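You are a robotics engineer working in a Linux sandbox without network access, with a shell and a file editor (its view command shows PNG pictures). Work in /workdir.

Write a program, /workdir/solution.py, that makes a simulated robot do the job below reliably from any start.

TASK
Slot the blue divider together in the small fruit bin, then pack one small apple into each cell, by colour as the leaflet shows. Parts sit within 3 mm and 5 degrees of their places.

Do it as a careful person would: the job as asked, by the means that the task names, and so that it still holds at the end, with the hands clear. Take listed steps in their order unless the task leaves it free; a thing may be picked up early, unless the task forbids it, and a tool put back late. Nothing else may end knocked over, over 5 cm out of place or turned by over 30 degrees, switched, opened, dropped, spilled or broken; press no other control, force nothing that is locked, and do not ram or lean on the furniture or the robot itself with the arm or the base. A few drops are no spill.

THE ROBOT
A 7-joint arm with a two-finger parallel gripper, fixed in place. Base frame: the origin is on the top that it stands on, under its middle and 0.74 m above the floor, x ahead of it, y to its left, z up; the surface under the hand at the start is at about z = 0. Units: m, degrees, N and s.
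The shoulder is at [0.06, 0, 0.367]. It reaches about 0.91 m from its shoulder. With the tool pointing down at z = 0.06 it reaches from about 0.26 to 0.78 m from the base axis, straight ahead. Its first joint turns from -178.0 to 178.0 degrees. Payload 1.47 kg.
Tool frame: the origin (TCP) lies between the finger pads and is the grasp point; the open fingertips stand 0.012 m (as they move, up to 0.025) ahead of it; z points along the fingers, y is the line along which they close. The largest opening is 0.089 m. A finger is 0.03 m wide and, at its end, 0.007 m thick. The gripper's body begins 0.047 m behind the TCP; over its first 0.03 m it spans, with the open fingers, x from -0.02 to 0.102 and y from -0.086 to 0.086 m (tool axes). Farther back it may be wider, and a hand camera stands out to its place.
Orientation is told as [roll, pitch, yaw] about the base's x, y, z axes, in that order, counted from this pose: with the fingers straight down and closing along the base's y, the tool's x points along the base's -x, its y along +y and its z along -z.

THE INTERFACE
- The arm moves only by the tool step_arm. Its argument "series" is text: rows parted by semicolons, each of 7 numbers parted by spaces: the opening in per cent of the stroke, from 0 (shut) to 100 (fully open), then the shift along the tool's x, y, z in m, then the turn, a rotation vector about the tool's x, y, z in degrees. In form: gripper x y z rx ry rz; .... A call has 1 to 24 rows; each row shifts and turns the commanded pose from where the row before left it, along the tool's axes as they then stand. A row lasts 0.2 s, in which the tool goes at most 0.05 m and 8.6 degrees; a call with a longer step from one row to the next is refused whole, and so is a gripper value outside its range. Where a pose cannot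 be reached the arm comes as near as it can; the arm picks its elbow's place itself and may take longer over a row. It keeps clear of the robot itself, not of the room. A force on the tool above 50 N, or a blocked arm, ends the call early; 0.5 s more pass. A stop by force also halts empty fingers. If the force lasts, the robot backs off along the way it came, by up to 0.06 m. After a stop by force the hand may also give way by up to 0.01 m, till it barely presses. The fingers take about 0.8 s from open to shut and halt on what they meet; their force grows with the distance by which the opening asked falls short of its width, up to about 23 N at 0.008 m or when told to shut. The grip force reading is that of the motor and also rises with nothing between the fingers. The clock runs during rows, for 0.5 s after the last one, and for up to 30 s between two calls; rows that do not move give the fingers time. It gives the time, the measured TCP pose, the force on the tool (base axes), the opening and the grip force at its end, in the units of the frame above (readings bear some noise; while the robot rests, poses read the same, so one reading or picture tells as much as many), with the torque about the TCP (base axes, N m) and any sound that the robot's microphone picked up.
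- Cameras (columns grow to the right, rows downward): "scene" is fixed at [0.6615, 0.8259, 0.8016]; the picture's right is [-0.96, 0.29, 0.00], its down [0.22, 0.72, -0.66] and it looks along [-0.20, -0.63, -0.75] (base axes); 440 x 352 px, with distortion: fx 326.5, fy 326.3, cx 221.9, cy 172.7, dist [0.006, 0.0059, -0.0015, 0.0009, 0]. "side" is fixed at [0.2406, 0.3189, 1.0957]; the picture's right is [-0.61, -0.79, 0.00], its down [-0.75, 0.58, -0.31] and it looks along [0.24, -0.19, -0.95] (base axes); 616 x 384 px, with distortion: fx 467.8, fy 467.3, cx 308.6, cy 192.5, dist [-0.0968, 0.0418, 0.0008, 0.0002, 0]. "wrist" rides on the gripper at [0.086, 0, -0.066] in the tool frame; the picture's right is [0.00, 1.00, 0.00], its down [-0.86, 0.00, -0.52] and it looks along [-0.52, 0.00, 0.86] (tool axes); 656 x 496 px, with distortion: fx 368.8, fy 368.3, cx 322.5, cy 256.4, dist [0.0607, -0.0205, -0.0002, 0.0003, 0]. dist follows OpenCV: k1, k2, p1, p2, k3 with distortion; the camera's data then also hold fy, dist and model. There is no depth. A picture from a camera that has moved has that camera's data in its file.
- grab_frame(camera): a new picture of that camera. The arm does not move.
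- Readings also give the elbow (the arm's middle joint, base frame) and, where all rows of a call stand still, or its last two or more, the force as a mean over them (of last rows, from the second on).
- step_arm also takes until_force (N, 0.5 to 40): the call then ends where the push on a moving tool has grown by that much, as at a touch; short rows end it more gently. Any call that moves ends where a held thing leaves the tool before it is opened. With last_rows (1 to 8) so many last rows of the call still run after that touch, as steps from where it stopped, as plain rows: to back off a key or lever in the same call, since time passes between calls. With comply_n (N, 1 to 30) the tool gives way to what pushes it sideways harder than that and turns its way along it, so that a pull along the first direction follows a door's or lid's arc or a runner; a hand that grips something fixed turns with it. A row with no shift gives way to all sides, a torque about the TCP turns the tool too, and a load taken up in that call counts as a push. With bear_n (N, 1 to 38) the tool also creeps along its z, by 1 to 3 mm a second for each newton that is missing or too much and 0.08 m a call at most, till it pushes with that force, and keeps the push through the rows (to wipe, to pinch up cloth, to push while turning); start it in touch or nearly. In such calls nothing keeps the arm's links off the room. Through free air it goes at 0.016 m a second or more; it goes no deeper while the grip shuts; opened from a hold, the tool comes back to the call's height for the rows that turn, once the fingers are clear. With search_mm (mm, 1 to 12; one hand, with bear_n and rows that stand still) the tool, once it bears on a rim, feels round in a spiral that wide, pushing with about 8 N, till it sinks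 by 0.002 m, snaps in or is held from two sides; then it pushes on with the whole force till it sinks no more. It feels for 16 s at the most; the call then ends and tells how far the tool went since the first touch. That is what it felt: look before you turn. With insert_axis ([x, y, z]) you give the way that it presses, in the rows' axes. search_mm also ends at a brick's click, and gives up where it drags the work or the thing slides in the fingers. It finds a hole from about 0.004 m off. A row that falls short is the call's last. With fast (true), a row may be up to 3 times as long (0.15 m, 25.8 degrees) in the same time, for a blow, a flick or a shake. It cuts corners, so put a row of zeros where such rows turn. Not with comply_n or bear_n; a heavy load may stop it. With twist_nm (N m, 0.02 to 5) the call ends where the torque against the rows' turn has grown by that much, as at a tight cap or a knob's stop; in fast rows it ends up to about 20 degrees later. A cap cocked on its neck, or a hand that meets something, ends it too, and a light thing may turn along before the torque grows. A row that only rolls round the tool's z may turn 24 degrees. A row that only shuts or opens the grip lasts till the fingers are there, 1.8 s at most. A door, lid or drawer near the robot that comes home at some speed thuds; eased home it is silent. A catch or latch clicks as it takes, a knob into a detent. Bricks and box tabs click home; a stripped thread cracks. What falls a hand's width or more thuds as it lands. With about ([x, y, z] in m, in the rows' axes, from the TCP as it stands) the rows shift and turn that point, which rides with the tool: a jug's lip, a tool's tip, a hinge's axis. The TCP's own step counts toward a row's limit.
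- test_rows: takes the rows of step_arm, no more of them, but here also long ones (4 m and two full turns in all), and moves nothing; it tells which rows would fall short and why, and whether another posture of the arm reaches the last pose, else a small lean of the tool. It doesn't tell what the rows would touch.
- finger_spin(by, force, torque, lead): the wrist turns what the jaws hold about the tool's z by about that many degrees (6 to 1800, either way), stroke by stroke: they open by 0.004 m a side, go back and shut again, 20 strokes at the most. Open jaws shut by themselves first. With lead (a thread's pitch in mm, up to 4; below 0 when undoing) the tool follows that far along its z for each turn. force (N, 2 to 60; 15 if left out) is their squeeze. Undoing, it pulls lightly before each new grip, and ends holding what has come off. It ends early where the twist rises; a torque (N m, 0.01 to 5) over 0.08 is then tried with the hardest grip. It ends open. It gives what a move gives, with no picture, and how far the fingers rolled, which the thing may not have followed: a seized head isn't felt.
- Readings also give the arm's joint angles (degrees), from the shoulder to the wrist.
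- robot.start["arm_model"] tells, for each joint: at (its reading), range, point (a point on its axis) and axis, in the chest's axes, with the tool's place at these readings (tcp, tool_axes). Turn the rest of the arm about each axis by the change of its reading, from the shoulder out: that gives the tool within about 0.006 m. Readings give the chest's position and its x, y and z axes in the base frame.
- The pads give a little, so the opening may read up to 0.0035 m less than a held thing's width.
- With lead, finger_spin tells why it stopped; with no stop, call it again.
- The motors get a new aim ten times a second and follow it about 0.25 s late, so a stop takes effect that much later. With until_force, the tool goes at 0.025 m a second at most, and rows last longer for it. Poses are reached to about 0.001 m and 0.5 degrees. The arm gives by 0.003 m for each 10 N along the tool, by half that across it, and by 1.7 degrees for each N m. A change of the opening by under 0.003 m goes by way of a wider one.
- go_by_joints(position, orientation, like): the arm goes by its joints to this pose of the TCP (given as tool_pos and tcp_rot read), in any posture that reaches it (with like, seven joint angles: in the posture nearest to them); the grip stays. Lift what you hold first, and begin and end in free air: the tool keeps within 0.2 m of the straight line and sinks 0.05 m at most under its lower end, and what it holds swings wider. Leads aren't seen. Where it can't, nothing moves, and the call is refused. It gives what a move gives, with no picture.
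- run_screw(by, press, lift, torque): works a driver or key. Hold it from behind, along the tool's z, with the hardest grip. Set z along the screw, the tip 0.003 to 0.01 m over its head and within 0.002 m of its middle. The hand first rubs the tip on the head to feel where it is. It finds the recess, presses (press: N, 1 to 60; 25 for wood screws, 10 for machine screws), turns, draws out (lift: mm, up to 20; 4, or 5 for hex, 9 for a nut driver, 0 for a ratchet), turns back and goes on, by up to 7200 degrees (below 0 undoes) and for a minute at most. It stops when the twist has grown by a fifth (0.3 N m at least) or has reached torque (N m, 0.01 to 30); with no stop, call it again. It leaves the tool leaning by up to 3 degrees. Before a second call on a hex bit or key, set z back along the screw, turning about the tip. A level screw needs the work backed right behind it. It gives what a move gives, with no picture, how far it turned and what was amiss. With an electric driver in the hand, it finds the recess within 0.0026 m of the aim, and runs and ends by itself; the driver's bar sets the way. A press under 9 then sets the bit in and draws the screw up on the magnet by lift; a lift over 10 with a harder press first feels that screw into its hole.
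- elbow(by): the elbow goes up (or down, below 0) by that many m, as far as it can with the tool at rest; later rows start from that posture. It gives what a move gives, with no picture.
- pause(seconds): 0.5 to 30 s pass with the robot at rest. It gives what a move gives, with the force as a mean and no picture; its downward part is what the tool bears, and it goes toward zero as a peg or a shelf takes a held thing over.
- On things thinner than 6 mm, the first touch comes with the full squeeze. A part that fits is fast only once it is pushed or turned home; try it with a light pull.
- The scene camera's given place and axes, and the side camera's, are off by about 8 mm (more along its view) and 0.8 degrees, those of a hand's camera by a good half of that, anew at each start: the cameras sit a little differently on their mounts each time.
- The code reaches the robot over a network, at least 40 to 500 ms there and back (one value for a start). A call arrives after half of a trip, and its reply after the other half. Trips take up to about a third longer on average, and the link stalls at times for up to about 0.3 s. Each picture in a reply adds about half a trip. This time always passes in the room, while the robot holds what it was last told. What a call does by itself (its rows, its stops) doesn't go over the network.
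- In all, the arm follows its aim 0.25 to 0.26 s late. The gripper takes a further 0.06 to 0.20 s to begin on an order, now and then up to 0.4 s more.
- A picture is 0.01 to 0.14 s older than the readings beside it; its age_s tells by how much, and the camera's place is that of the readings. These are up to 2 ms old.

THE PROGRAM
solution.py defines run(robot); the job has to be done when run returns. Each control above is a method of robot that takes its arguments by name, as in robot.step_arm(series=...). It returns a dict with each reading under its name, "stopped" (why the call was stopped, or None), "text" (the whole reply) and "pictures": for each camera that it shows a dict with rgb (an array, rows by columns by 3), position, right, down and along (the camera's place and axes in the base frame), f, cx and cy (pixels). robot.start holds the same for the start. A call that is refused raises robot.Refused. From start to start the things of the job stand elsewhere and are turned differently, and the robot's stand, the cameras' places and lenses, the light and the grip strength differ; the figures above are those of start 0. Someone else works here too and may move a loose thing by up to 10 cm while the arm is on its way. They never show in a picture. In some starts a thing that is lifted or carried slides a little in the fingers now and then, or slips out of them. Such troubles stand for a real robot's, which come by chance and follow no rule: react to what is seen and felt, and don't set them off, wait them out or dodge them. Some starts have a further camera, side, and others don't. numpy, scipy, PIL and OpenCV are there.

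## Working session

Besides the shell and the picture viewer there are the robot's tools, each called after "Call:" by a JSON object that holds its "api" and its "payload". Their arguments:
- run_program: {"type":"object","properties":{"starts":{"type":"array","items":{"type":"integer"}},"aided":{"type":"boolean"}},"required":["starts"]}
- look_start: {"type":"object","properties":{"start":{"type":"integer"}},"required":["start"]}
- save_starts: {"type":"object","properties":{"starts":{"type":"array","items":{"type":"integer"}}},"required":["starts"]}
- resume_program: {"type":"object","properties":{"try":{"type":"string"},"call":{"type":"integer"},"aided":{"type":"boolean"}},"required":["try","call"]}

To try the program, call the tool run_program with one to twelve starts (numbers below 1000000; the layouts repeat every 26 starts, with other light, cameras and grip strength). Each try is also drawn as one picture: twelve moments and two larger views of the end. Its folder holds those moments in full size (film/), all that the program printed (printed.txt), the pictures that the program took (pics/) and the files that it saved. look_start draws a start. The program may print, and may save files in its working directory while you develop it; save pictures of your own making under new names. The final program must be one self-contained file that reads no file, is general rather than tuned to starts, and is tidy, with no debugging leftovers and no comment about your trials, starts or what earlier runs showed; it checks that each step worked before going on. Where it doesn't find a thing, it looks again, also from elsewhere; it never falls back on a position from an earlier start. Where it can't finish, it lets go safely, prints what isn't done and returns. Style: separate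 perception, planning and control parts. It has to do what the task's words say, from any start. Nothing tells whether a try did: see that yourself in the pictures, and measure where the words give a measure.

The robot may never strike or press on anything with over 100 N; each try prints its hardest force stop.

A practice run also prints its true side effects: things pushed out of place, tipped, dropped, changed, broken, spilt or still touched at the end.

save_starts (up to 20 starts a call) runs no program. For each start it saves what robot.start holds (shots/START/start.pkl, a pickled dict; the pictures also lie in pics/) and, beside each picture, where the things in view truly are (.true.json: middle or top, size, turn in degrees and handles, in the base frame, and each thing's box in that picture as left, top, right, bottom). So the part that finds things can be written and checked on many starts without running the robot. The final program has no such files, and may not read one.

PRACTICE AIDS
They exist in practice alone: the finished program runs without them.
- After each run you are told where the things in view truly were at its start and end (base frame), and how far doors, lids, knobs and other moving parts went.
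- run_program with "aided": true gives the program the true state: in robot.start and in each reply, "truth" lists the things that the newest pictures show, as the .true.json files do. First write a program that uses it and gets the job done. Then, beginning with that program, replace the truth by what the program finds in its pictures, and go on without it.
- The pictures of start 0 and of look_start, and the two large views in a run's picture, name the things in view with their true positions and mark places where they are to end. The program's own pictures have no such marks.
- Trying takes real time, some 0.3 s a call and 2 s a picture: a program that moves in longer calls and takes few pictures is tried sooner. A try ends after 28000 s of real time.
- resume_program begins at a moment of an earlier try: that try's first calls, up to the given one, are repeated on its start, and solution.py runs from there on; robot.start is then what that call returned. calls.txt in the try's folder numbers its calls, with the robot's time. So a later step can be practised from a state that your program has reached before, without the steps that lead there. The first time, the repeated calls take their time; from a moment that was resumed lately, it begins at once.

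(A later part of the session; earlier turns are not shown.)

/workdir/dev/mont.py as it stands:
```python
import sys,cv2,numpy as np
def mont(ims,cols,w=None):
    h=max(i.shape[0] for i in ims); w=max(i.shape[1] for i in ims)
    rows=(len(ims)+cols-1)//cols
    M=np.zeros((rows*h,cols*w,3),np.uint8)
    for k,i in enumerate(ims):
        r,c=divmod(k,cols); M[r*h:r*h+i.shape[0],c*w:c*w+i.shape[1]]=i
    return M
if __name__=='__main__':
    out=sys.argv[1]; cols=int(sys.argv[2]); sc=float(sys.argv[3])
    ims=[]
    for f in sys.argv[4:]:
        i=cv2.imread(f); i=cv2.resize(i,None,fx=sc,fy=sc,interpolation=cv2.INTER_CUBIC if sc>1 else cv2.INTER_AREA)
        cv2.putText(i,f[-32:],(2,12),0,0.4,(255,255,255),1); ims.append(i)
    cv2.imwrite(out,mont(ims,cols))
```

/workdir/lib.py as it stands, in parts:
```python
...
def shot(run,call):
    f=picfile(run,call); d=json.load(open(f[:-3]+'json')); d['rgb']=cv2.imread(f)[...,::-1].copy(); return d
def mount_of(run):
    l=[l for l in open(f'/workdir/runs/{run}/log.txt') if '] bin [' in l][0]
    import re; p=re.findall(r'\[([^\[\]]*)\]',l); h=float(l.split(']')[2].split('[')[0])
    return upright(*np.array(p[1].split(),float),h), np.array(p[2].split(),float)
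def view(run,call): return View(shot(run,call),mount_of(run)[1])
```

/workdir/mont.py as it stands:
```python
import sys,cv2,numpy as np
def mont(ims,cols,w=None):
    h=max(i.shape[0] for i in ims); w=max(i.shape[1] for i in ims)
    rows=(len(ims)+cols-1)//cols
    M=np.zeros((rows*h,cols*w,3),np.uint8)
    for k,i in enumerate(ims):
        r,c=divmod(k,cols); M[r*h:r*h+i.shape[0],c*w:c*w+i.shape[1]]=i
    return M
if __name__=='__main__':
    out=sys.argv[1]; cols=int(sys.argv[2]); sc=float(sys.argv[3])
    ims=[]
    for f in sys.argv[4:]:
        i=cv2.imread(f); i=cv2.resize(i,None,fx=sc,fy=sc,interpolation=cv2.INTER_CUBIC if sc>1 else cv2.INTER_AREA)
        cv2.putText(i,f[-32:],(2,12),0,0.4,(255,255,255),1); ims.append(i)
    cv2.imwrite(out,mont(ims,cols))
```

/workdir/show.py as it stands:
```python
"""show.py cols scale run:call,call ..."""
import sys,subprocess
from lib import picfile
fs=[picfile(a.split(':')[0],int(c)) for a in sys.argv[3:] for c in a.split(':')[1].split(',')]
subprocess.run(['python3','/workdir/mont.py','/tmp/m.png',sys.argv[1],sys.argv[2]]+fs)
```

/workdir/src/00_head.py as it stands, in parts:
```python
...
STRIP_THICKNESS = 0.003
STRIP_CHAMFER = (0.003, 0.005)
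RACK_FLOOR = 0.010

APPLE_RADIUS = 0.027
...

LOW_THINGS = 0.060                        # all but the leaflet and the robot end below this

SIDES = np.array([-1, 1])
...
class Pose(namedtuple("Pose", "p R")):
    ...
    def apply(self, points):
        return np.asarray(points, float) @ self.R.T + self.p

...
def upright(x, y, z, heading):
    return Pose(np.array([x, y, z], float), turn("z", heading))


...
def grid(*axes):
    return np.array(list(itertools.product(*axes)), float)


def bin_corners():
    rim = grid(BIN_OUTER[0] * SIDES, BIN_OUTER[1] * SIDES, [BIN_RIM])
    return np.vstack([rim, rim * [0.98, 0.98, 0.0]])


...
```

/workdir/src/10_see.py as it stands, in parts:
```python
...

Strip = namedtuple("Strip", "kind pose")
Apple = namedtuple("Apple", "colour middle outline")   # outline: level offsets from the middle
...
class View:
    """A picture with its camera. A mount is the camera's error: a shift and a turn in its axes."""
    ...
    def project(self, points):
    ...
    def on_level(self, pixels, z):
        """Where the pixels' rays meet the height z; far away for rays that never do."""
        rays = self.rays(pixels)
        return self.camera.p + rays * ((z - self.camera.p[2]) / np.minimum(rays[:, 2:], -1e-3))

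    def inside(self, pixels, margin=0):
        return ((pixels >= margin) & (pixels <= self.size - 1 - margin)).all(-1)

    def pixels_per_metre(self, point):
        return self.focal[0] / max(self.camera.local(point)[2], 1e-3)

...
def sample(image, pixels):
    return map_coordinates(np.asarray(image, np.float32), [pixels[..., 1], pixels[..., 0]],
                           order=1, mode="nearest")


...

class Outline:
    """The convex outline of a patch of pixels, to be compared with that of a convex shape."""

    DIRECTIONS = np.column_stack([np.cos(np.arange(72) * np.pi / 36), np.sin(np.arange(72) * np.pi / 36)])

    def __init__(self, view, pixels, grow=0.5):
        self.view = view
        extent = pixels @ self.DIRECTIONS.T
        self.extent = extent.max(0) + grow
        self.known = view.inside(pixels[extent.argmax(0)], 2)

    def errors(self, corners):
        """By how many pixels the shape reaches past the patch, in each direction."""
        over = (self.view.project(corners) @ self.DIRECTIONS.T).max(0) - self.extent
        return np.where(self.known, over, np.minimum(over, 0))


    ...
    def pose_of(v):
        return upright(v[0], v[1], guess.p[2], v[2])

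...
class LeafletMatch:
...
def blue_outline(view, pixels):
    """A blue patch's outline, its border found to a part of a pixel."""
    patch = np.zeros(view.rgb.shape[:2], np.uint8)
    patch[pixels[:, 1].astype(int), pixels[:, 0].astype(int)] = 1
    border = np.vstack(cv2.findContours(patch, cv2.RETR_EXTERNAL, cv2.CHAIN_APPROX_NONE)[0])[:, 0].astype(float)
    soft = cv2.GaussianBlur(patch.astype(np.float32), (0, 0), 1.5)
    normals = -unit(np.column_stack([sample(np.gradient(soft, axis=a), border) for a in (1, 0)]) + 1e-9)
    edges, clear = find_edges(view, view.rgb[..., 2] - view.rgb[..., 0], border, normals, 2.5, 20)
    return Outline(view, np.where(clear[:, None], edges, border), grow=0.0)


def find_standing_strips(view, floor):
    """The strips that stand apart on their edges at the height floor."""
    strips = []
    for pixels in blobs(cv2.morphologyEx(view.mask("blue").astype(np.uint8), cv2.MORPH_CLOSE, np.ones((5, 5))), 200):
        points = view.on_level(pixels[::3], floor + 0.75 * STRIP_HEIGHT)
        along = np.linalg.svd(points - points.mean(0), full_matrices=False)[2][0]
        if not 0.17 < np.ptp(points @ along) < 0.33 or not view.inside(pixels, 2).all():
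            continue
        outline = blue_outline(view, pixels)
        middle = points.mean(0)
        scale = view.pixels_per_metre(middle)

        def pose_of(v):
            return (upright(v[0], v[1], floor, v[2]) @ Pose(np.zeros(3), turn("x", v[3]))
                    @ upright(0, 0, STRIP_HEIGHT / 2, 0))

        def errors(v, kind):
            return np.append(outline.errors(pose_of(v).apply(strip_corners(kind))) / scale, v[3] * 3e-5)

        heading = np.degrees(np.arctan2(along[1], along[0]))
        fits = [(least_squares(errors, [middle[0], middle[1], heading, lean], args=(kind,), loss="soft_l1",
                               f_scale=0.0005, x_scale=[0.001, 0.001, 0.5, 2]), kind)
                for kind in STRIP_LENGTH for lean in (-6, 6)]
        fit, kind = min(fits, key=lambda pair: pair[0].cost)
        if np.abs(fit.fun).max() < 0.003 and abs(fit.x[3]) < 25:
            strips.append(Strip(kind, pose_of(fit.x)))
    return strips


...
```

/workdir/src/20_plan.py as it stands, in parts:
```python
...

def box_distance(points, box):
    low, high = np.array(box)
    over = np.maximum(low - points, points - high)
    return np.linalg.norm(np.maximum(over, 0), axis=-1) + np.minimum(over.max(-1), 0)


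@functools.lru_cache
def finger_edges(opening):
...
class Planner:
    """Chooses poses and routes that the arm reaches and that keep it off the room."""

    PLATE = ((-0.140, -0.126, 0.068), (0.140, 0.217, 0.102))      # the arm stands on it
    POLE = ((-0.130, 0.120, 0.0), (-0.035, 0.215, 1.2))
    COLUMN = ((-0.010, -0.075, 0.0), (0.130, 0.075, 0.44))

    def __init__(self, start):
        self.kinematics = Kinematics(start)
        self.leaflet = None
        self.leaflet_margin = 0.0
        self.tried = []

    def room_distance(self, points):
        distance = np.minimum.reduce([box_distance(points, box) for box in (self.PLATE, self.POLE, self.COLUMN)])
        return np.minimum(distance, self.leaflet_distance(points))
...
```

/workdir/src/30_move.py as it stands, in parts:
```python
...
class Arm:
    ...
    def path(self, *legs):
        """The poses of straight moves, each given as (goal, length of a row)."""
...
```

```bash
cd /workdir && sed -n 70,80p runs/021_start52050/calls.txt | cut -c1-400; grep -n "gripped\|truth in hand\|inserted\|pressed" runs/021_start52035/log.txt runs/021_start52051/log.txt | cut -c1-190 | head -70
```

```text
70 135.2 s step_arm
71 135.6 s grab_frame
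72 138.4 s step_arm
73 140.8 s step_arm
74 141.2 s grab_frame
75 145.8 s step_arm
76 146.2 s grab_frame
77 149.4 s step_arm
78 150.5 s step_arm
79 152.4 s step_arm
80 153.9 s go_by_joints
runs/021_start52035/log.txt:15:[33 57s] gripped strip 0.0029 [-0.6914  0.     20.5603] polar [41.3203  0.2841  0.0509 -1.8453  0.      0.    ]
runs/021_start52035/log.txt:16:[34 57s]   truth in hand [-0.0007  0.0002  0.0208] tilt 0
runs/021_start52035/log.txt:17:[36 61s]   truth in hand [-0.001  0.     0.021] tilt 0
runs/021_start52035/log.txt:18:[38 64s]   truth in hand [-0.0005 -0.0005  0.0207] tilt 0
runs/021_start52035/log.txt:28:[53 91s] inserted [ 0.5665  0.1275  0.4655 -0.      0.1     0.0386]
runs/021_start52035/log.txt:29:[54 91s]   truth in hand [-0.0012 -0.0002  0.0208] tilt 0
runs/021_start52035/log.txt:32:[62 107s] pressed 0.0 -1.2
runs/021_start52035/log.txt:107:[167 276s] gripped strip 0.0028 [ 0.709  0.    20.896] polar [62.1186  0.3021  0.0514 19.0795  0.      0.    ]
runs/021_start52035/log.txt:108:[168 276s]   truth in hand [-0.0009  0.0001  0.0216] tilt 0
runs/021_start52035/log.txt:109:[171 282s]   truth in hand [-0.0015 -0.0003  0.0218] tilt 0
runs/021_start52035/log.txt:110:[173 286s]   truth in hand [-0.0016 -0.0003  0.0214] tilt 0
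runs/021_start52035/log.txt:121:[191 319s] inserted [ 0.212   0.4321  0.2012 -0.0999  0.1001 -0.1593]
runs/021_start52035/log.txt:122:[192 319s]   truth in hand [-0.0011 -0.0005  0.0214] tilt 0
runs/021_start52035/log.txt:125:[198 333s] pressed 0.0 -1.2
runs/021_start52035/log.txt:128:[207 347s] gripped strip 0.0028 [-0.9842  0.     20.9999] polar [51.8772  0.2873  0.0514  8.8297  0.      0.    ]
runs/021_start52035/log.txt:129:[208 347s]   truth in hand [-0.0013 -0.0002  0.0217] tilt 0
runs/021_start52035/log.txt:130:[210 350s]   truth in hand [-0.001   0.0002  0.022 ] tilt 0
runs/021_start52035/log.txt:131:[212 354s]   truth in hand [-0.0014  0.0003  0.0216] tilt 0
runs/021_start52035/log.txt:141:[225 380s] inserted [ 0.2614 -0.3427  0.0051 -0.1    -0.0001  0.0636]
runs/021_start52035/log.txt:142:[226 380s]   truth in hand [-0.0016  0.0004  0.0217] tilt 0
runs/021_start52035/log.txt:145:[233 394s] pressed 0.0 -1.2
runs/021_start52035/log.txt:148:[241 407s] gripped strip 0.0028 [-0.7068  0.     21.9128] polar [ 30.3367   0.2909   0.0513 -12.7152   0.       0.    ]
runs/021_start52035/log.txt:149:[242 407s]   truth in hand [-0.0006  0.0003  0.0225] tilt 0
runs/021_start52035/log.txt:150:[244 410s]   truth in hand [-0.0022  0.0004  0.0222] tilt 0
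runs/021_start52035/log.txt:151:[246 414s]   truth in hand [-0.0008  0.      0.0224] tilt 0
runs/021_start52035/log.txt:161:[261 441s] inserted [-0.3811 -0.0084  0.118   0.      0.     -0.0252]
runs/021_start52035/log.txt:162:[262 441s]   truth in hand [-0.0005 -0.0002  0.0225] tilt 0
runs/021_start52035/log.txt:165:[268 454s] pressed 0.0 -1.2
runs/021_start52035/log.txt:172:[279 472s] gripped apple 0.0541 [-0.0069  0.     13.4948] polar [-25.3321   0.7035   0.0432   4.6679   0.       0.    ]
runs/021_start52035/log.txt:173:[280 472s]   truth in hand [ 0.001  -0.0004  0.0147] tilt 0
runs/021_start52035/log.txt:174:[282 476s]   truth in hand [ 0.0003 -0.0001  0.0152] tilt 0
runs/021_start52035/log.txt:175:[284 479s]   truth in hand [ 0.0007 -0.0001  0.0147] tilt 0
runs/021_start52035/log.txt:186:[308 518s] gripped apple 0.0543 [ 0.9039  0.     12.5948] polar [-37.5414   0.6295   0.0432  -7.5414   0.       0.    ]
runs/021_start52035/log.txt:187:[309 518s]   truth in hand [0.0009 0.0002 0.0138] tilt 0
runs/021_start52035/log.txt:188:[311 522s]   truth in hand [0.0014 0.0009 0.0139] tilt 0
runs/021_start52035/log.txt:189:[313 525s]   truth in hand [ 0.0013 -0.0002  0.0138] tilt 0
runs/021_start52035/log.txt:200:[331 556s] gripped apple 0.0536 [-0.072   0.     13.7408] polar [-34.0279   0.733    0.0437  -4.0279   0.3512  -4.9876]
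runs/021_start52035/log.txt:201:[332 556s]   truth in hand [-0.0004  0.0015  0.0149] tilt 0
runs/021_start52035/log.txt:202:[334 560s]   truth in hand [0.0004 0.0016 0.0156] tilt 0
runs/021_start52035/log.txt:203:[336 564s]   truth in hand [0.0002 0.0012 0.0151] tilt 0
runs/021_start52035/log.txt:211:[353 595s] gripped apple 0.0535 [ 0.7801  0.     12.9948] polar [-7.5993  0.2754  0.0442 -0.7617  0.      0.    ]
runs/021_start52035/log.txt:212:[354 595s]   truth in hand [0.0006 0.0017 0.0142] tilt 0
runs/021_start52035/log.txt:213:[356 599s]   truth in hand [0.0005 0.0011 0.0147] tilt 0
runs/021_start52035/log.txt:214:[358 600s]   truth in hand [0.0003 0.0017 0.0147] tilt 0
runs/021_start52035/log.txt:235:[389 652s] gripped apple 0.0524 [ 0.2732  0.     12.6948] polar [-39.8939   0.7041   0.0432  20.1061   0.       0.    ]
runs/021_start52035/log.txt:236:[390 652s]   truth in hand [-0.0002 -0.0013  0.0139] tilt 1
runs/021_start52035/log.txt:237:[392 656s]   truth in hand [ 0.0002 -0.0015  0.0136] tilt 1
runs/021_start52035/log.txt:238:[394 659s]   truth in hand [-0.0007 -0.0015  0.0146] tilt 1
runs/021_start52035/log.txt:249:[419 697s] gripped apple 0.0531 [-1.2674  0.     12.6948] polar [-21.3224   0.6384   0.0432 -11.3224   0.       0.    ]
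runs/021_start52035/log.txt:250:[420 697s]   truth in hand [-0.001   0.0001  0.0129] tilt 1
runs/021_start52035/log.txt:251:[422 701s]   truth in hand [-0.0006 -0.0005  0.0128] tilt 1
runs/021_start52035/log.txt:252:[424 704s]   truth in hand [-0.0006  0.0005  0.013 ] tilt 1
runs/021_start52035/log.txt:263:[443 735s] gripped apple 0.0529 [ 0.2803  0.     13.0948] polar [-34.4782   0.5549   0.0432  -4.4782   0.       0.    ]
runs/021_start52035/log.txt:264:[444 735s]   truth in hand [ 0.0003 -0.      0.0133] tilt 0
runs/021_start52035/log.txt:265:[446 739s]   truth in hand [-0.      0.0002  0.0136] tilt 0
runs/021_start52035/log.txt:266:[448 742s]   truth in hand [0.0009 0.0007 0.0131] tilt 0
runs/021_start52035/log.txt:277:[469 777s] gripped apple 0.0539 [-0.7632  0.     13.4948] polar [-31.0652   0.6626   0.0432  -1.0652   0.       0.    ]
runs/021_start52035/log.txt:278:[470 777s]   truth in hand [-0.0012  0.0001  0.0137] tilt 0
runs/021_start52035/log.txt:279:[470 777s]   truth in hand [-0.0013  0.0002  0.0367] tilt 0
runs/021_start52035/log.txt:280:[472 781s]   truth in hand [-0.0016  0.0003  0.0139] tilt 0
runs/021_start52035/log.txt:281:[474 784s]   truth in hand [-0.0011  0.0003  0.0139] tilt 0
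runs/021_start52035/log.txt:292:[495 819s] gripped apple 0.0521 [ 0.2969  0.     15.4998] polar [-28.6662   0.7674   0.0442  -8.6662   2.2602 -14.8287]
runs/021_start52035/log.txt:293:[496 819s]   truth in hand [ 0.0003 -0.0005  0.0157] tilt 0
runs/021_start52035/log.txt:294:[498 823s]   truth in hand [ 0.0006 -0.0003  0.0158] tilt 0
runs/021_start52035/log.txt:295:[500 826s]   truth in hand [0.0008 0.0001 0.0161] tilt 0
runs/021_start52035/log.txt:306:[523 864s] gripped apple 0.0532 [-0.0749  0.     12.4948] polar [-27.4613   0.5931   0.0432   2.5387   0.       0.    ]
runs/021_start52035/log.txt:307:[524 864s]   truth in hand [-0.0013  0.      0.0137] tilt 0
runs/021_start52035/log.txt:308:[526 867s]   truth in hand [-0.0007  0.001   0.014 ] tilt 0
runs/021_start52035/log.txt:309:[528 870s]   truth in hand [-0.0008  0.      0.0141] tilt 1
runs/021_start52051/log.txt:15:[35 72s] gripped strip 0.0028 [-0.7753  0.     21.5218] polar [ 88.5852   0.3465   0.051  -24.086    0.       0.    ]
```

```bash
cd /workdir && sed -n '32,36p;92,107p;214,235p' runs/021_start52035/log.txt | cut -c1-260; echo; sed -n 148,155p runs/021_start52035/calls.txt;  grep -n "" runs/021_start52046/log.txt | awk -F'[][ ]' '$2>=183 && $2<=200 || $2>=362 && $2<=385' | cut -c1-220
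```

```text
[62 107s] pressed 0.0 -1.2
[64 112s]   joints [-30.1232  -8.8521  29.6184   0.5233  33.0964  -2.463  -26.8801] True
[66 113s] strips [('short', array([0.2368, 0.2268, 0.0307]), -136.9, 0), ('short', array([0.3113, 0.1474, 0.0307]), -136.8, 1)]
[67 115s]   joints [-10.3187  -1.0715   7.737    0.6819   6.2142  -2.549   -6.5564] False
[68 115s] strips [('short', array([0.3108, 0.1474, 0.0307]), -136.8, 1), ('short', array([0.2367, 0.2264, 0.0307]), -136.9, 1)]
[146 244s]   joints [-12.8916  -0.9464  10.8296   0.4118   4.2995  -1.6575  -4.672 ] False
[147 244s] strips [('short', array([0.3107, 0.1477, 0.0307]), -136.8, 1), ('short', array([0.2372, 0.2261, 0.0307]), -136.9, 3)]
[148 247s]   joints [-1.4648 -0.1692  1.6406  0.1457 -0.5514  0.0364  0.2843] False
[149 247s] strips [('short', array([0.2369, 0.2273, 0.0307]), -136.9, 0), ('short', array([0.3104, 0.1483, 0.0307]), -136.9, 0)]
[150 250s]   joints [ 6.0176  0.4464 -9.2129  0.1398  4.8943 -0.6921 -2.297 ] False
[152 253s]   STOP stopped in row 9: the force on the tool passed its limit at 50 N (the readings are from after the stop); the commanded pose is now the measured one
[152 253s] SETBACK the arm stopped: stopped in row 9: the force on the tool passed its limit at 50 N (the readings are from after the stop); the commanded pose is now the measured one
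[154 258s]   joints [ 8.1457 -0.1816 -8.5262 -0.9476 -8.3007  2.6358  5.8947] False
[155 258s] bin moved [-0.3531 -0.1689  0.    ] 0.0
[156 260s]   joints [-7.4968  0.4277  7.6242 -0.0548  8.7679 -2.3252 -6.542 ] False
[157 260s] strips [('short', array([0.2367, 0.2267, 0.0307]), -136.9, 0), ('short', array([0.311 , 0.1471, 0.0307]), -136.8, 2)]
[158 262s]   joints [-15.0623  -2.3761  11.5371   0.3312  12.7231  -2.0328 -11.691 ] False
[159 262s] strips [('short', array([0.3112, 0.1478, 0.0307]), -136.8, 1), ('short', array([0.2372, 0.2266, 0.0307]), -136.8, 2)]
[160 266s]   joints [-8.3525  0.5094 10.5254 -0.1759 -4.2571  0.6353  3.2984] False
[161 266s] strips [('long', array([0.2011, 0.2671, 0.0307]), -137.0, 0), ('short', array([0.2373, 0.2274, 0.0307]), -136.9, 0), ('short', array([0.3113, 0.1485, 0.0306]), -136.2, 5)]
[167 276s] gripped strip 0.0028 [ 0.709  0.    20.896] polar [62.1186  0.3021  0.0514 19.0795  0.      0.    ]
[358 600s]   truth in hand [0.0003 0.0017 0.0147] tilt 0
[363 610s] set down (1, -1) [-0.7248 -0.2224  0.     -0.1     0.     -0.0376] 0.0534 widest 0.06613570162394547 wrist 4.25029453423042
[365 612s] settled [ 0.4292 -0.5665 -0.6    -0.1     0.     -0.0376]
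[368 617s]   joints [-144.549    83.5094  140.9598   -3.492   -43.5864   12.1145   30.9365] False
[369 617s] bin moved [ 0.0255 -0.0539  0.    ] -0.0
[369 617s] packed r(-1, 1)[-0.6  0.3] r(-1, -1)[-1.4  0.2] r(1, -1)[ 0.7 -0.1]
[370 620s]   joints [-144.4969   35.1962  141.4321   -2.2562  -14.1575    8.3201    9.9677] False
[371 620s] close (1, -1) [-0.1097  0.693 ] apple-truth [0.5257 1.1744 1.2052]
[372 625s]   joints [-147.8381 -128.0527  120.4759   -1.6386   66.4098    5.9204  -31.3713] True
[374 626s] apple red [ 0.6001 -0.4516  0.0302]
[375 628s]   TEXT ['out of reach, approached as far as the arm can: row 3 (row 3: joint 1 at its end (1 is at the shoulder); short by 0.004 m and 4.0 degrees)']
[376 629s]   TEXT ['out of reach, approached as far as the arm can: row 1 (row 1: joint 1 at its end (1 is at the shoulder); short by 0.005 m and 3.0 degrees)']
[377 630s]   TEXT ['out of reach, approached as far as the arm can: row 1 (row 1: joint 1 at its end (1 is at the shoulder); short by 0.006 m and 5.0 degrees)']
[378 631s]   TEXT ['out of reach, approached as far as the arm can: row 1 (row 1: joint 1 at its end (1 is at the shoulder); short by 0.007 m and 6.0 degrees)']
[378 631s] SETBACK the arm fell short of its goal
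[380 636s]   joints [-84.9705 -73.2037  66.8493  -5.9799  97.5814  39.9957 -73.1327] True
[382 639s] bin moved [0.1739 0.361  0.    ] -0.0
[382 639s] packed r(-1, 1)[-0.7  0.4] r(1, -1)[ 1.1 -0.2] r(-1, -1)[-1.6  0.1]
[383 643s]   joints [ 6.1627  0.6037 -8.4361  0.4985  8.4009 -1.6571 -4.5149] False
[384 643s] apple red [ 0.6002 -0.4516  0.0302]
[387 648s]   there? [ 0.5825 -0.8907  0.    ]
[389 652s] gripped apple 0.0524 [ 0.2732  0.     12.6948] polar [-39.8939   0.7041   0.0432  20.1061   0.       0.    ]

148 246.7 s step_arm
149 246.9 s grab_frame
150 250.2 s step_arm
151 250.4 s grab_frame
152 253.1 s step_arm
153 253.9 s step_arm
154 257.5 s step_arm
155 257.6 s grab_frame
97:[183 303s]   joints [ 14.4528  -1.2899 -14.6262   0.7587  -9.1276  -2.3274   6.8405] False
98:[184 303s] bin moved [ 0.1321 -0.1575  0.    ] -0.0
99:[184 303s] packed 
100:[185 307s]   joints [ 42.9994  -9.466  -53.6618   1.2022 -33.7378  -4.0744  22.9935] True
101:[187 309s] apple red [ 0.2489 -0.0922  0.0293]
102:[190 314s]   there? [ 0.4925 -0.5767  0.    ]
103:[191 315s]   STOP stopped in row 2: the arm was blocked (arm near the robot's body); the commanded pose is now the measured one
104:[192 316s]   STOP stopped in row 1: the arm was blocked (arm near the robot's body); the commanded pose is now the measured one
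105:[192 316s] SETBACK the fingers met something beside the apple
106:[194 321s]   joints [-33.9986  -5.5744  37.3919  -3.0351  36.2737   8.6294 -25.587 ] True
107:[196 322s] bin moved [-0.2449 -0.1621  0.    ] 0.01
108:[196 322s] packed 
109:[197 326s]   joints [ 49.5164 -12.7758 -63.5678   1.1796 -43.2387  -4.5196  29.3498] True
110:[199 328s] apple red [ 0.2487 -0.0924  0.0293]
191:[362 584s] set down (1, 1) [-0.4559 -0.5348 -0.1    -0.0001 -0.1    -0.0646] 0.0521 widest 0.06528020395480624 wrist 0.4826543539236354
192:[363 585s] settled [ 0.6267  0.5913 -0.4    -0.0001 -0.1    -0.0646]
193:[366 591s]   joints [-8.4184 -0.1886  9.5838 -0.0809 10.6722  0.0738 -7.671 ] False
194:[367 591s] bin moved [ 0.0934 -0.08    0.    ] -0.02
195:[367 591s] packed r(-1, 1)[-0.7  0.4] r(-1, -1)[-1.3 -0.1] r(1, 1)[0.6 0.8] r(1, -1)[ 1.2 -1.5]
196:[368 593s]   joints [ 2.6024 -0.1713 -3.0405  0.2173 -1.3632 -0.1399  1.0049] False
197:[369 593s] close (1, 1) [-0.1654 -0.7402] apple-truth [-0.9219  0.1694  0.299 ]
198:[370 596s]   STOP stopped in row 4: the arm was blocked (arm near the robot's body); the commanded pose is now the measured one
199:[370 596s] SETBACK the arm stopped: stopped in row 4: the arm was blocked (arm near the robot's body); the commanded pose is now the measured one
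200:[372 599s]   joints [-42.3216 -11.1745  47.4996  -2.5928  52.9242   8.0571 -37.6915] True
201:[374 601s] bin moved [-0.0711 -0.0858  0.    ] 0.01
202:[374 601s] packed r(-1, 1)[-0.8  0.3] r(-1, -1)[-1.3 -0. ] r(1, 1)[0.5 0.8] r(1, -1)[ 1.2 -1.5]
203:[375 604s]   joints [-59.0914 -10.7849  65.1254   9.9972  56.8695 -11.4749 -47.9827] True
204:[377 606s] apple yellow [ 0.4184 -0.1499  0.0293]
205:[380 610s]   there? [-0.2301  0.0508  0.    ]
206:[382 615s] gripped apple 0.0509 [ 1.0331  0.     13.101 ] polar [-22.6962   0.3885   0.0423  -2.6962   0.       0.    ]
207:[383 615s]   truth in hand [0.0017 0.0001 0.0124] tilt 1
208:[385 618s]   truth in hand [0.0014 0.0002 0.0121] tilt 1
```

```bash
cd /workdir && python3 show.py 3 0.8 021_start52035:147,149,151,156,158,160,163,165,168
```

```text
(no output)
```

View /tmp/m.png

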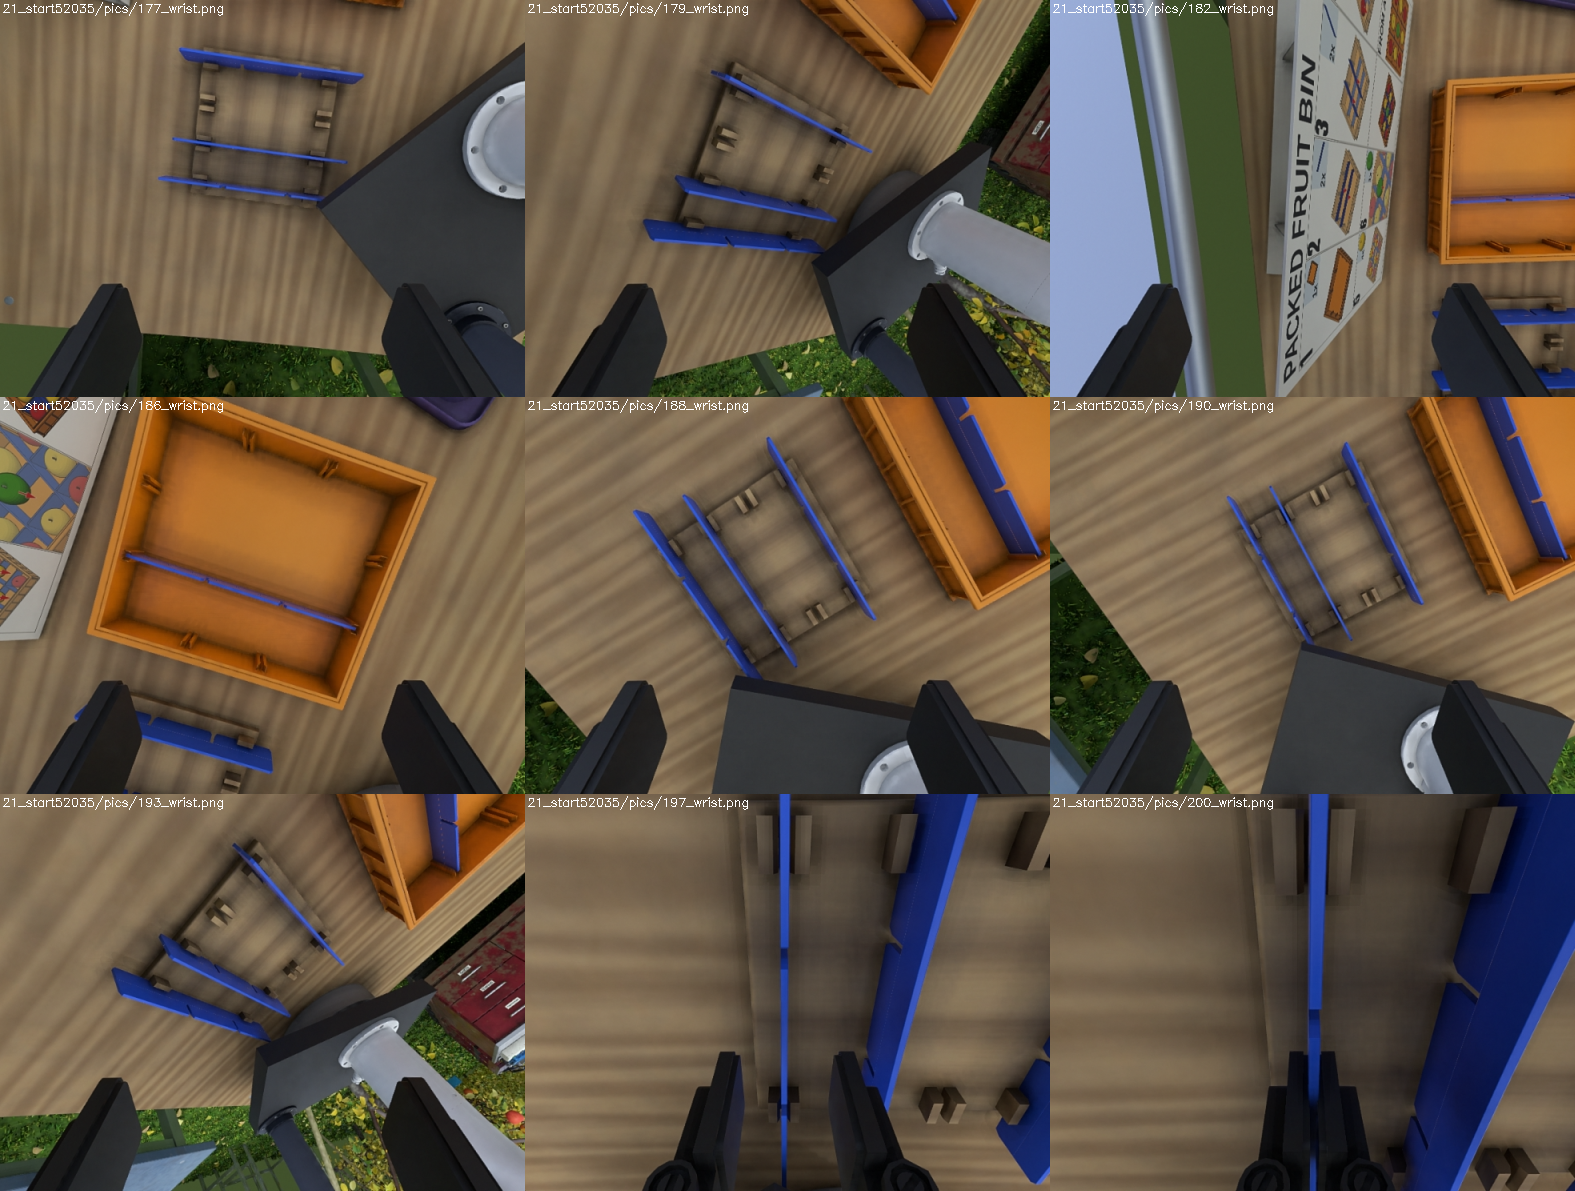

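```bash
cd /workdir && python3 - <<'E'
from lib import *
for c in (147,149,151,155):
    d=shot('021_start52035',c); v=View(d); 
    print(c,v.camera.p,v.camera.R[:,2])
E
awk -F'[][ ]' '$2>=66 && $2<=152' runs/021_start52035/log.txt | grep -v "joints" | cut -c1-120 | head -50; ls runs/021_start52035 runs/021_start52035/film; python3 mont.py /tmp/m.png 2 1.5 runs/021_start52035/pics/000_scene.png runs/021_start52035/pics/182_wrist.png $(ls runs/021_start52035/pics/000_side.png)
```

```text
147 [0.2295 0.2381 0.4495] [-0.1222  0.0995 -0.9875]
149 [0.4651 0.3223 0.3101] [-0.6375 -0.2783 -0.7184]
151 [0.7166 0.1767 0.4794] [-0.1049  0.111  -0.9883]
155 [ 0.4525 -0.0318  0.3677] [-0.142   0.0661 -0.9877]
[66 113s] strips [('short', array([0.2368, 0.2268, 0.0307]), -136.9, 0), ('short', array([0.3113, 0.1474, 0.0307]), -136
[68 115s] strips [('short', array([0.3108, 0.1474, 0.0307]), -136.8, 1), ('short', array([0.2367, 0.2264, 0.0307]), -136
[70 118s] strips [('short', array([0.2374, 0.227 , 0.0307]), -136.8, 0), ('short', array([0.3098, 0.1467, 0.0307]), -136
[74 123s] strips [('short', array([0.311 , 0.1478, 0.0307]), -136.8, 1), ('short', array([0.2367, 0.2269, 0.0307]), -136
[76 125s] strips [('short', array([0.3111, 0.1468, 0.0307]), -136.8, 3), ('short', array([0.2365, 0.2269, 0.0307]), -136
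[78 128s] strips [('short', array([0.3112, 0.1484, 0.0307]), -136.7, 0), ('short', array([0.2368, 0.2271, 0.0307]), -136
[81 132s] strips [('short', array([0.311 , 0.1478, 0.0307]), -136.8, 1), ('short', array([0.2369, 0.227 , 0.0307]), -136
[83 134s] strips [('short', array([0.3107, 0.1475, 0.0307]), -136.7, 1), ('short', array([0.2365, 0.2271, 0.0307]), -136
[85 137s] strips [('short', array([0.3111, 0.1487, 0.0307]), -136.8, 0), ('short', array([0.2368, 0.2276, 0.0306]), -137
[88 140s] strips [('short', array([0.3112, 0.1476, 0.0307]), -136.8, 1), ('short', array([0.2367, 0.2269, 0.0307]), -136
[91 143s] strips [('short', array([0.311 , 0.1477, 0.0307]), -136.7, 1), ('short', array([0.2362, 0.2277, 0.0307]), -136
[93 146s] strips [('short', array([0.2371, 0.2272, 0.0307]), -136.9, 0), ('short', array([0.3108, 0.1481, 0.0307]), -136
[99 156s] strips [('short', array([0.3108, 0.1475, 0.0307]), -136.8, 1), ('short', array([0.236 , 0.2276, 0.0307]), -136
[101 158s] strips [('short', array([0.3109, 0.1474, 0.0307]), -136.7, 2), ('short', array([0.2366, 0.2271, 0.0307]), -13
[103 161s] strips [('short', array([0.3112, 0.1484, 0.0307]), -136.8, 0), ('short', array([0.2351, 0.2262, 0.0306]), -13
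[107 166s] strips [('short', array([0.3108, 0.1477, 0.0307]), -136.8, 1), ('short', array([0.2362, 0.2271, 0.0307]), -13
[109 168s] strips [('short', array([0.3111, 0.1473, 0.0307]), -136.7, 1), ('short', array([0.2363, 0.2269, 0.0307]), -13
[111 171s] strips [('short', array([0.3112, 0.148 , 0.0307]), -136.8, 0), ('short', array([0.2369, 0.2269, 0.0307]), -13
[115 178s] strips []
[118 182s] strips []
[120 187s] strips []
[128 210s] strips [('short', array([0.2369, 0.2263, 0.0307]), 43.1, 0), ('short', array([0.3109, 0.1479, 0.0307]), 43.1,
[130 212s] strips [('short', array([0.3108, 0.1475, 0.0307]), 43.2, 0), ('short', array([0.2367, 0.2265, 0.0307]), 43.1,
[132 216s] strips [('short', array([0.2374, 0.2271, 0.0307]), -136.8, 0), ('short', array([0.31  , 0.1465, 0.0306]), -13
[145 242s] strips [('short', array([0.2368, 0.2267, 0.0307]), 43.1, 0), ('short', array([0.3101, 0.148 , 0.0307]), 43.1,
[147 244s] strips [('short', array([0.3107, 0.1477, 0.0307]), -136.8, 1), ('short', array([0.2372, 0.2261, 0.0307]), -13
[149 247s] strips [('short', array([0.2369, 0.2273, 0.0307]), -136.9, 0), ('short', array([0.3104, 0.1483, 0.0307]), -13
[152 253s]   STOP stopped in row 9: the force on the tool passed its limit at 50 N (the readings are from after the stop
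[152 253s] SETBACK the arm stopped: stopped in row 9: the force on the tool passed its limit at 50 N (the readings are f
runs/021_start52035:
calls.txt
film
film.png
log.txt
pics
printed.txt
solution.py

runs/021_start52035/film:
00_0s.png
01_40s.png
02_75s.png
03_113s.png
04_155s.png
05_222s.png
06_282s.png
07_389s.png
08_537s.png
09_667s.png
10_784s.png
11_889s.png
```

View /workdir/runs/021_start52035/film.png

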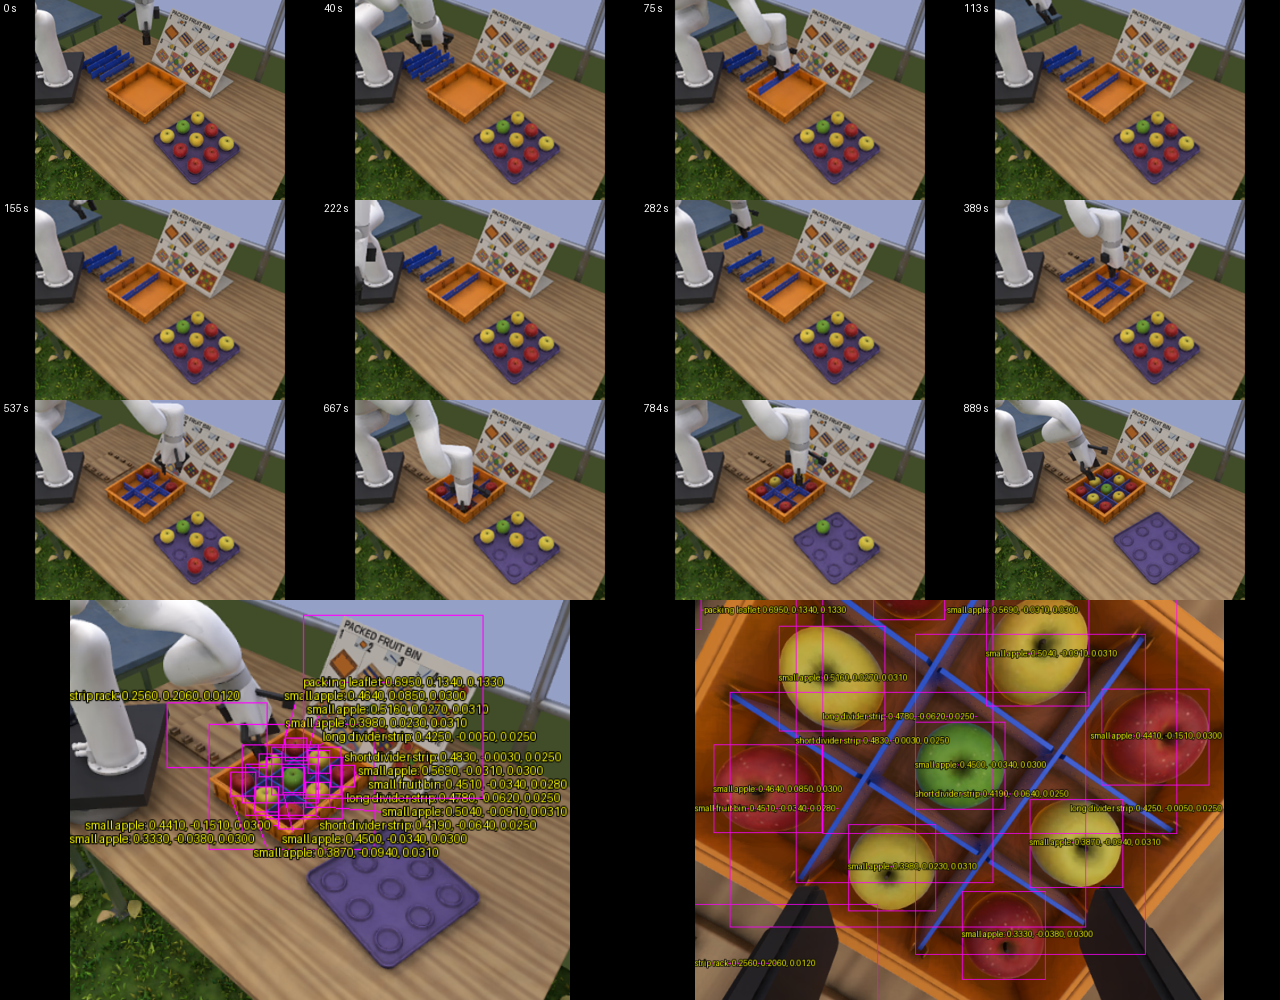

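```bash
cd /workdir && cp -r src src_bak_021 && python3 - <<'E'
import re
def sub(f,a,b,n=1):
    s=open(f).read(); assert s.count(a)>=1,(f,a); open(f,'w').write(s.replace(a,b) if n==0 else s.replace(a,b,n))
H,S,P,M,J=['src/%s.py'%x for x in('00_head','10_see','20_plan','30_move','40_job')]
sub(H,'''STRIP_CHAMFER = (0.003, 0.005)
''','''STRIP_CHAMFER = (0.003, 0.005)
NOTCHES = {"long": (0.044, 1), "short": (0.039, -1)}     # from the middle; in the top or bottom edge
''')
sub(H,'''LOW_THINGS = 0.060 ''','''# Boxes, given by their lowest and highest corners.
PLATE = ((-0.140, -0.126, 0.068), (0.140, 0.217, 0.102))      # the arm stands on it
POLE = ((-0.130, 0.120, 0.0), (-0.035, 0.215, 1.2))
COLUMN = ((-0.010, -0.075, 0.0), (0.130, 0.075, 0.44))

LOW_THINGS = 0.060 ''')
sub(P,'''    PLATE = ((-0.140, -0.126, 0.068), (0.140, 0.217, 0.102))      # the arm stands on it
    POLE = ((-0.130, 0.120, 0.0), (-0.035, 0.215, 1.2))
    COLUMN = ((-0.010, -0.075, 0.0), (0.130, 0.075, 0.44))

''','')
for x in ('PLATE','POLE','COLUMN'): sub(P,'self.'+x,x,0)
bd='''def box_distance(points, box):
    low, high = np.array(box)
    over = np.maximum(low - points, points - high)
    return np.linalg.norm(np.maximum(over, 0), axis=-1) + np.minimum(over.max(-1), 0)


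'''
sub(P,bd,'')
sub(H,'def bin_corners():',bd+'def bin_corners():')
sub(S,'''    def pixels_per_metre(''','''    def in_the_open(self, pixels):
        """Whether the pixels keep off the picture's border and off the robot's plate."""
        gaps = [box_distance(self.on_level(pixels, z), PLATE) for z in np.linspace(PLATE[0][2], PLATE[1][2], 5)]
        return self.inside(pixels, 2) & (np.min(gaps, axis=0) > 0.005)

    def pixels_per_metre(''')
sub(S,'''    DIRECTIONS = np.column_stack([np.cos(np.arange(72) * np.pi / 36), np.sin(np.arange(72) * np.pi / 36)])

    def __init__(self, view, pixels, grow=0.5):
        self.view = view
        extent = pixels @ self.DIRECTIONS.T
        self.extent = extent.max(0) + grow
        self.known = view.inside(pixels[extent.argmax(0)], 2)
''','''    ACROSS = [18, 54]             # the directions that are square to the patch's length

    def __init__(self, view, pixels, grow=0.5):
        self.view = view
        along, angles = main_axis(pixels), np.arange(72) * np.pi / 36
        self.directions = np.outer(np.cos(angles), along) + np.outer(np.sin(angles), [-along[1], along[0]])
        extent = pixels @ self.directions.T
        self.extent = extent.max(0) + grow
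        self.known = view.in_the_open(pixels[extent.argmax(0)])
''')
sub(S,'self.DIRECTIONS.T','self.directions.T')
sub(S,'class Outline:','''def main_axis(points):
    return np.linalg.svd(points - points.mean(0), full_matrices=False)[2][0]


class Outline:''')
sub(S,'''    return Outline(view, np.where(clear[:, None], edges, border), grow=0.0)
''','''    outline = Outline(view, np.where(clear[:, None], edges, border), grow=0.0)
    outline.known[Outline.ACROSS] = True
    return outline


def notch_contrast(view, strip):
    """By what share the blue is weaker where the strip's notches should be than beside them."""
    x, edge = NOTCHES[strip.kind]
    places = grid(x * SIDES, np.linspace(-0.009, 0.009, 19), edge * np.array([0.016, 0.0175, 0.019]))
    pixels = view.project(strip.pose.apply(np.column_stack([places[:, 0] + places[:, 1], 0 * places[:, 0], places[:, 2]])))
    blue = sample(view.rgb[..., 2] - view.rgb[..., 0], pixels).reshape(2, 19, 3).mean(-1)
    beside = np.minimum(blue[:, :3].mean(1), blue[:, -3:].mean(1))
    return float(np.mean(1 - blue[:, 5:14].min(1) / np.maximum(beside, 1), where=beside > 15)) if (beside > 15).any() else 0.0
''')
sub(S,'''        along = np.linalg.svd(points - points.mean(0), full_matrices=False)[2][0]
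        if not 0.17 <''','''        along = main_axis(points)
        if not 0.14 <''')
sub(S,'''        fits = [(least_squares(errors, [middle[0], middle[1], heading, lean], args=(kind,), loss="soft_l1",
                               f_scale=0.0005, x_scale=[0.001, 0.001, 0.5, 2]), kind)
                for kind in STRIP_LENGTH for lean in (-6, 6)]
        fit, kind = min(fits, key=lambda pair: pair[0].cost)
        if np.abs(fit.fun).max() < 0.003 and abs(fit.x[3]) < 25:
            strips.append(Strip(kind, pose_of(fit.x)))
''','''        fitting = {}
        for kind in STRIP_LENGTH:
            fit = min((least_squares(errors, [middle[0], middle[1], heading, lean], args=(kind,), loss="soft_l1",
                                     f_scale=0.0005, x_scale=[0.001, 0.001, 0.5, 2]) for lean in (-6, 6)),
                      key=lambda fit: fit.cost)
            if np.abs(fit.fun).max() < 0.003 and abs(fit.x[3]) < 25:
                fitting[kind] = Strip(kind, pose_of(fit.x))
            DBG.append((kind, Strip(kind, pose_of(fit.x)), np.abs(fit.fun).max()))  # DEV
        if len(fitting) == 2:
            del fitting["short" if notch_contrast(view, fitting["long"]) > 0.15 else "long"]
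        strips += fitting.values()
''')
sub(S,'Strip = namedtuple(','DBG = []  # DEV\nStrip = namedtuple(')
E
cat > /tmp/n1.py <<'E'
import sys,re,os
sys.path.insert(0,'/workdir')
from lib import *
from multiprocessing import Pool
def job(a):
    run,c=a
    v=view(run,c); DBG.clear(); z=mount_of(run)[0].p[2]
    res=find_standing_strips(v,z+RACK_FLOOR)
    out=[]
    for i in range(0,len(DBG),2):
        (k1,s1,e1),(k2,s2,e2)=DBG[i:i+2]
        if min(e1,e2)>0.003: out.append((run,c,'none',e1,e2,0,s1.pose.p)); continue
        if e1<0.003 and e2<0.003: out.append((run,c,'both',e1,e2,notch_contrast(v,s1),s1.pose.p,s2.pose.p,s1.pose.heading))
        elif e1<0.003: out.append((run,c,'long',e1,e2,notch_contrast(v,s1),s1.pose.p))
        else: out.append((run,c,'short',e1,e2,max(notch_contrast(v,Strip('long',s2.pose@upright(d,0,0,0))) for d in(-.015,.015)),s2.pose.p))
    return out
A=[]
for d in sorted(glob.glob('/workdir/runs/02[01]_*')):
    cs=[int(l[1:].split()[0]) for l in open(d+'/log.txt') if '] strips' in l][:6]
    A+=[(os.path.basename(d),c) for c in cs]
with Pool(8) as p: R=sum(p.map(job,A),[])
for k in('long','short'):
    c=np.array([r[5] for r in R if r[2]==k]); print(k,len(c),np.percentile(c,[0,2,10,50,90,98,100]).round(2))
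for r in R:
    if r[2]=='both': print(r[0][-5:],r[1],'%.1f %.1f c=%.2f'%(r[3]*1e3,r[4]*1e3,r[5]),r[6][:2],r[7][:2],round(r[8],1))
print([ (r[0][-5:],r[1],round(r[3]*1e3,1),round(r[4]*1e3,1),r[6][:2].round(2).tolist()) for r in R if r[2]=='none'][:40])
E
nproc; time python3 /tmp/n1.py
```

```text
2
long 73 [0.34 0.38 0.53 0.97 1.14 1.23 1.31]
short 202 [-0.03 -0.02 -0.01  0.01  0.04  1.05  1.22]
52033 68 0.6 2.5 c=0.38 [0.0686 0.3062] [0.0754 0.3185] -116.5
52035 28 0.5 0.8 c=1.03 [0.1997 0.2653] [0.2109 0.2753] 43.4
52035 68 0.5 0.5 c=0.72 [0.1994 0.2653] [0.2103 0.2756] -136.6
52035 74 0.5 0.5 c=0.83 [0.1999 0.2654] [0.2107 0.2758] -136.5
52035 76 0.4 2.6 c=1.03 [0.1993 0.2654] [0.2113 0.2743] -136.9
52037 28 0.4 0.4 c=-0.05 [0.1182 0.278 ] [0.1194 0.293 ] 86.1
52037 28 2.8 2.7 c=-0.04 [0.0092 0.2852] [0.0103 0.3001] 86.0
52037 28 0.6 0.7 c=0.40 [0.0664 0.2959] [0.0666 0.3109] 85.9
52037 30 0.3 0.3 c=-0.10 [0.1181 0.2781] [0.1192 0.293 ] -93.9
52037 30 2.1 1.7 c=0.39 [-0.0418  0.3032] [-0.042   0.3182] 87.1
52037 30 2.2 0.6 c=0.02 [0.0108 0.2853] [0.0112 0.3003] -93.2
52037 34 0.4 0.4 c=-0.03 [0.1177 0.2785] [0.1189 0.2934] 85.8
52037 34 0.6 0.6 c=-0.02 [0.0103 0.2855] [0.0112 0.3005] 86.4
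52037 36 0.3 0.3 c=-0.08 [0.1181 0.2779] [0.1192 0.2929] 86.2
52037 36 0.5 0.5 c=0.54 [0.0655 0.2958] [0.0665 0.3108] -93.7
52048 29 0.5 0.6 c=-0.02 [0.0081 0.2898] [0.0109 0.3045] 80.8
52048 29 2.0 1.2 c=0.85 [0.0661 0.2949] [0.0681 0.3097] 80.8
52048 31 2.3 0.4 c=0.00 [0.0095 0.2894] [0.0115 0.3043] 81.1
52048 35 0.6 0.6 c=-0.03 [0.0087 0.2899] [0.0111 0.3047] -99.1
52048 37 1.7 0.6 c=0.84 [0.0666 0.2945] [0.0686 0.3094] -99.1
52048 37 2.4 0.6 c=0.02 [0.0084 0.2897] [0.011  0.3045] -99.8
52051 68 0.4 3.0 c=0.75 [-0.0314  0.3036] [-0.0358  0.3168] -67.4
[('52002', 26, np.float64(4.9), np.float64(19.9), [0.31, 0.22]), ('52002', 68, np.float64(3.8), np.float64(21.5), [0.31, 0.22]), ('52002', 74, np.float64(5.1), np.float64(18.0), [0.31, 0.22]), ('52002', 77, np.float64(4.5), np.float64(17.2), [0.31, 0.22]), ('52010', 77, np.float64(21.8), np.float64(3.0), [0.62, 0.26]), ('52010', 116, np.float64(23.8), np.float64(9.0), [0.42, 0.06]), ('52013', 30, np.float64(3.5), np.float64(25.2), [0.75, -0.13]), ('52013', 32, np.float64(82.5), np.float64(54.7), [0.64, -0.06]), ('52013', 35, np.float64(3.9), np.float64(25.6), [0.75, -0.13]), ('52023', 28, np.float64(3.0), np.float64(18.1), [0.23, 0.45]), ('52023', 71, np.float64(4.1), np.float64(23.9), [0.23, 0.45]), ('52023', 76, np.float64(3.2), np.float64(22.4), [0.23, 0.45]), ('52025', 71, np.float64(18.6), np.float64(3.6), [-0.04, 0.3]), ('52026', 65, np.float64(15.4), np.float64(13.4), [0.58, 0.16]), ('52026', 101, np.float64(65.2), np.float64(40.2), [0.57, 0.18]), ('52033', 29, np.float64(31.3), np.float64(16.1), [0.12, 0.26]), ('52033', 29, np.float64(58.3), np.float64(32.9), [0.11, 0.38]), ('52033', 68, np.float64(15.3), np.float64(8.6), [0.12, 0.27]), ('52033', 70, np.float64(5.3), np.float64(6.0), [0.12, 0.24]), ('52033', 70,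 np.float64(6.7), np.float64(4.6), [0.07, 0.3]), ('52033', 70, np.float64(16.5), np.float64(4.5), [0.01, 0.31]), ('52033', 74, np.float64(12.1), np.float64(7.3), [0.12, 0.27]), ('52033', 76, np.float64(25.0), np.float64(14.9), [0.12, 0.26]), ('52033', 76, np.float64(25.5), np.float64(18.4), [0.04, 0.22]), ('52037', 32, np.float64(4.3), np.float64(5.5), [-0.04, 0.3]), ('52037', 32, np.float64(5.4), np.float64(6.3), [-0.0, 0.27]), ('52037', 32, np.float64(6.2), np.float64(10.0), [0.13, 0.26]), ('52037', 32, np.float64(16.9), np.float64(4.9), [0.06, 0.29]), ('52037', 36, np.float64(13.1), np.float64(6.6), [0.0, 0.29]), ('52037', 38, np.float64(23.8), np.float64(14.0), [0.12, 0.28]), ('52037', 38, np.float64(16.5), np.float64(3.5), [0.07, 0.29]), ('52037', 38, np.float64(21.2), np.float64(7.8), [0.01, 0.29]), ('52040', 65, np.float64(51.3), np.float64(48.2), [0.48, 0.03]), ('52041', 131, np.float64(64.8), np.float64(62.8), [0.6, 0.13]), ('52046', 149, np.float64(69.0), np.float64(66.0), [0.49, 0.11]), ('52048', 29, np.float64(4.1), np.float64(3.0), [-0.04, 0.31]), ('52048', 29, np.float64(13.2), np.float64(7.9), [0.12, 0.27]), ('52048', 31, np.float64(19.3), np.float64(11.2), [0.12, 0.27]), ('52048', 31, np.float64(62.0), np.float64(35.9), [0.09, 0.38]), ('52048', 33, np.float64(6.3), np.float64(5.8), [-0.04, 0.31])]
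real	0m14.107s
user	0m26.545s
sys	0m0.684s
```

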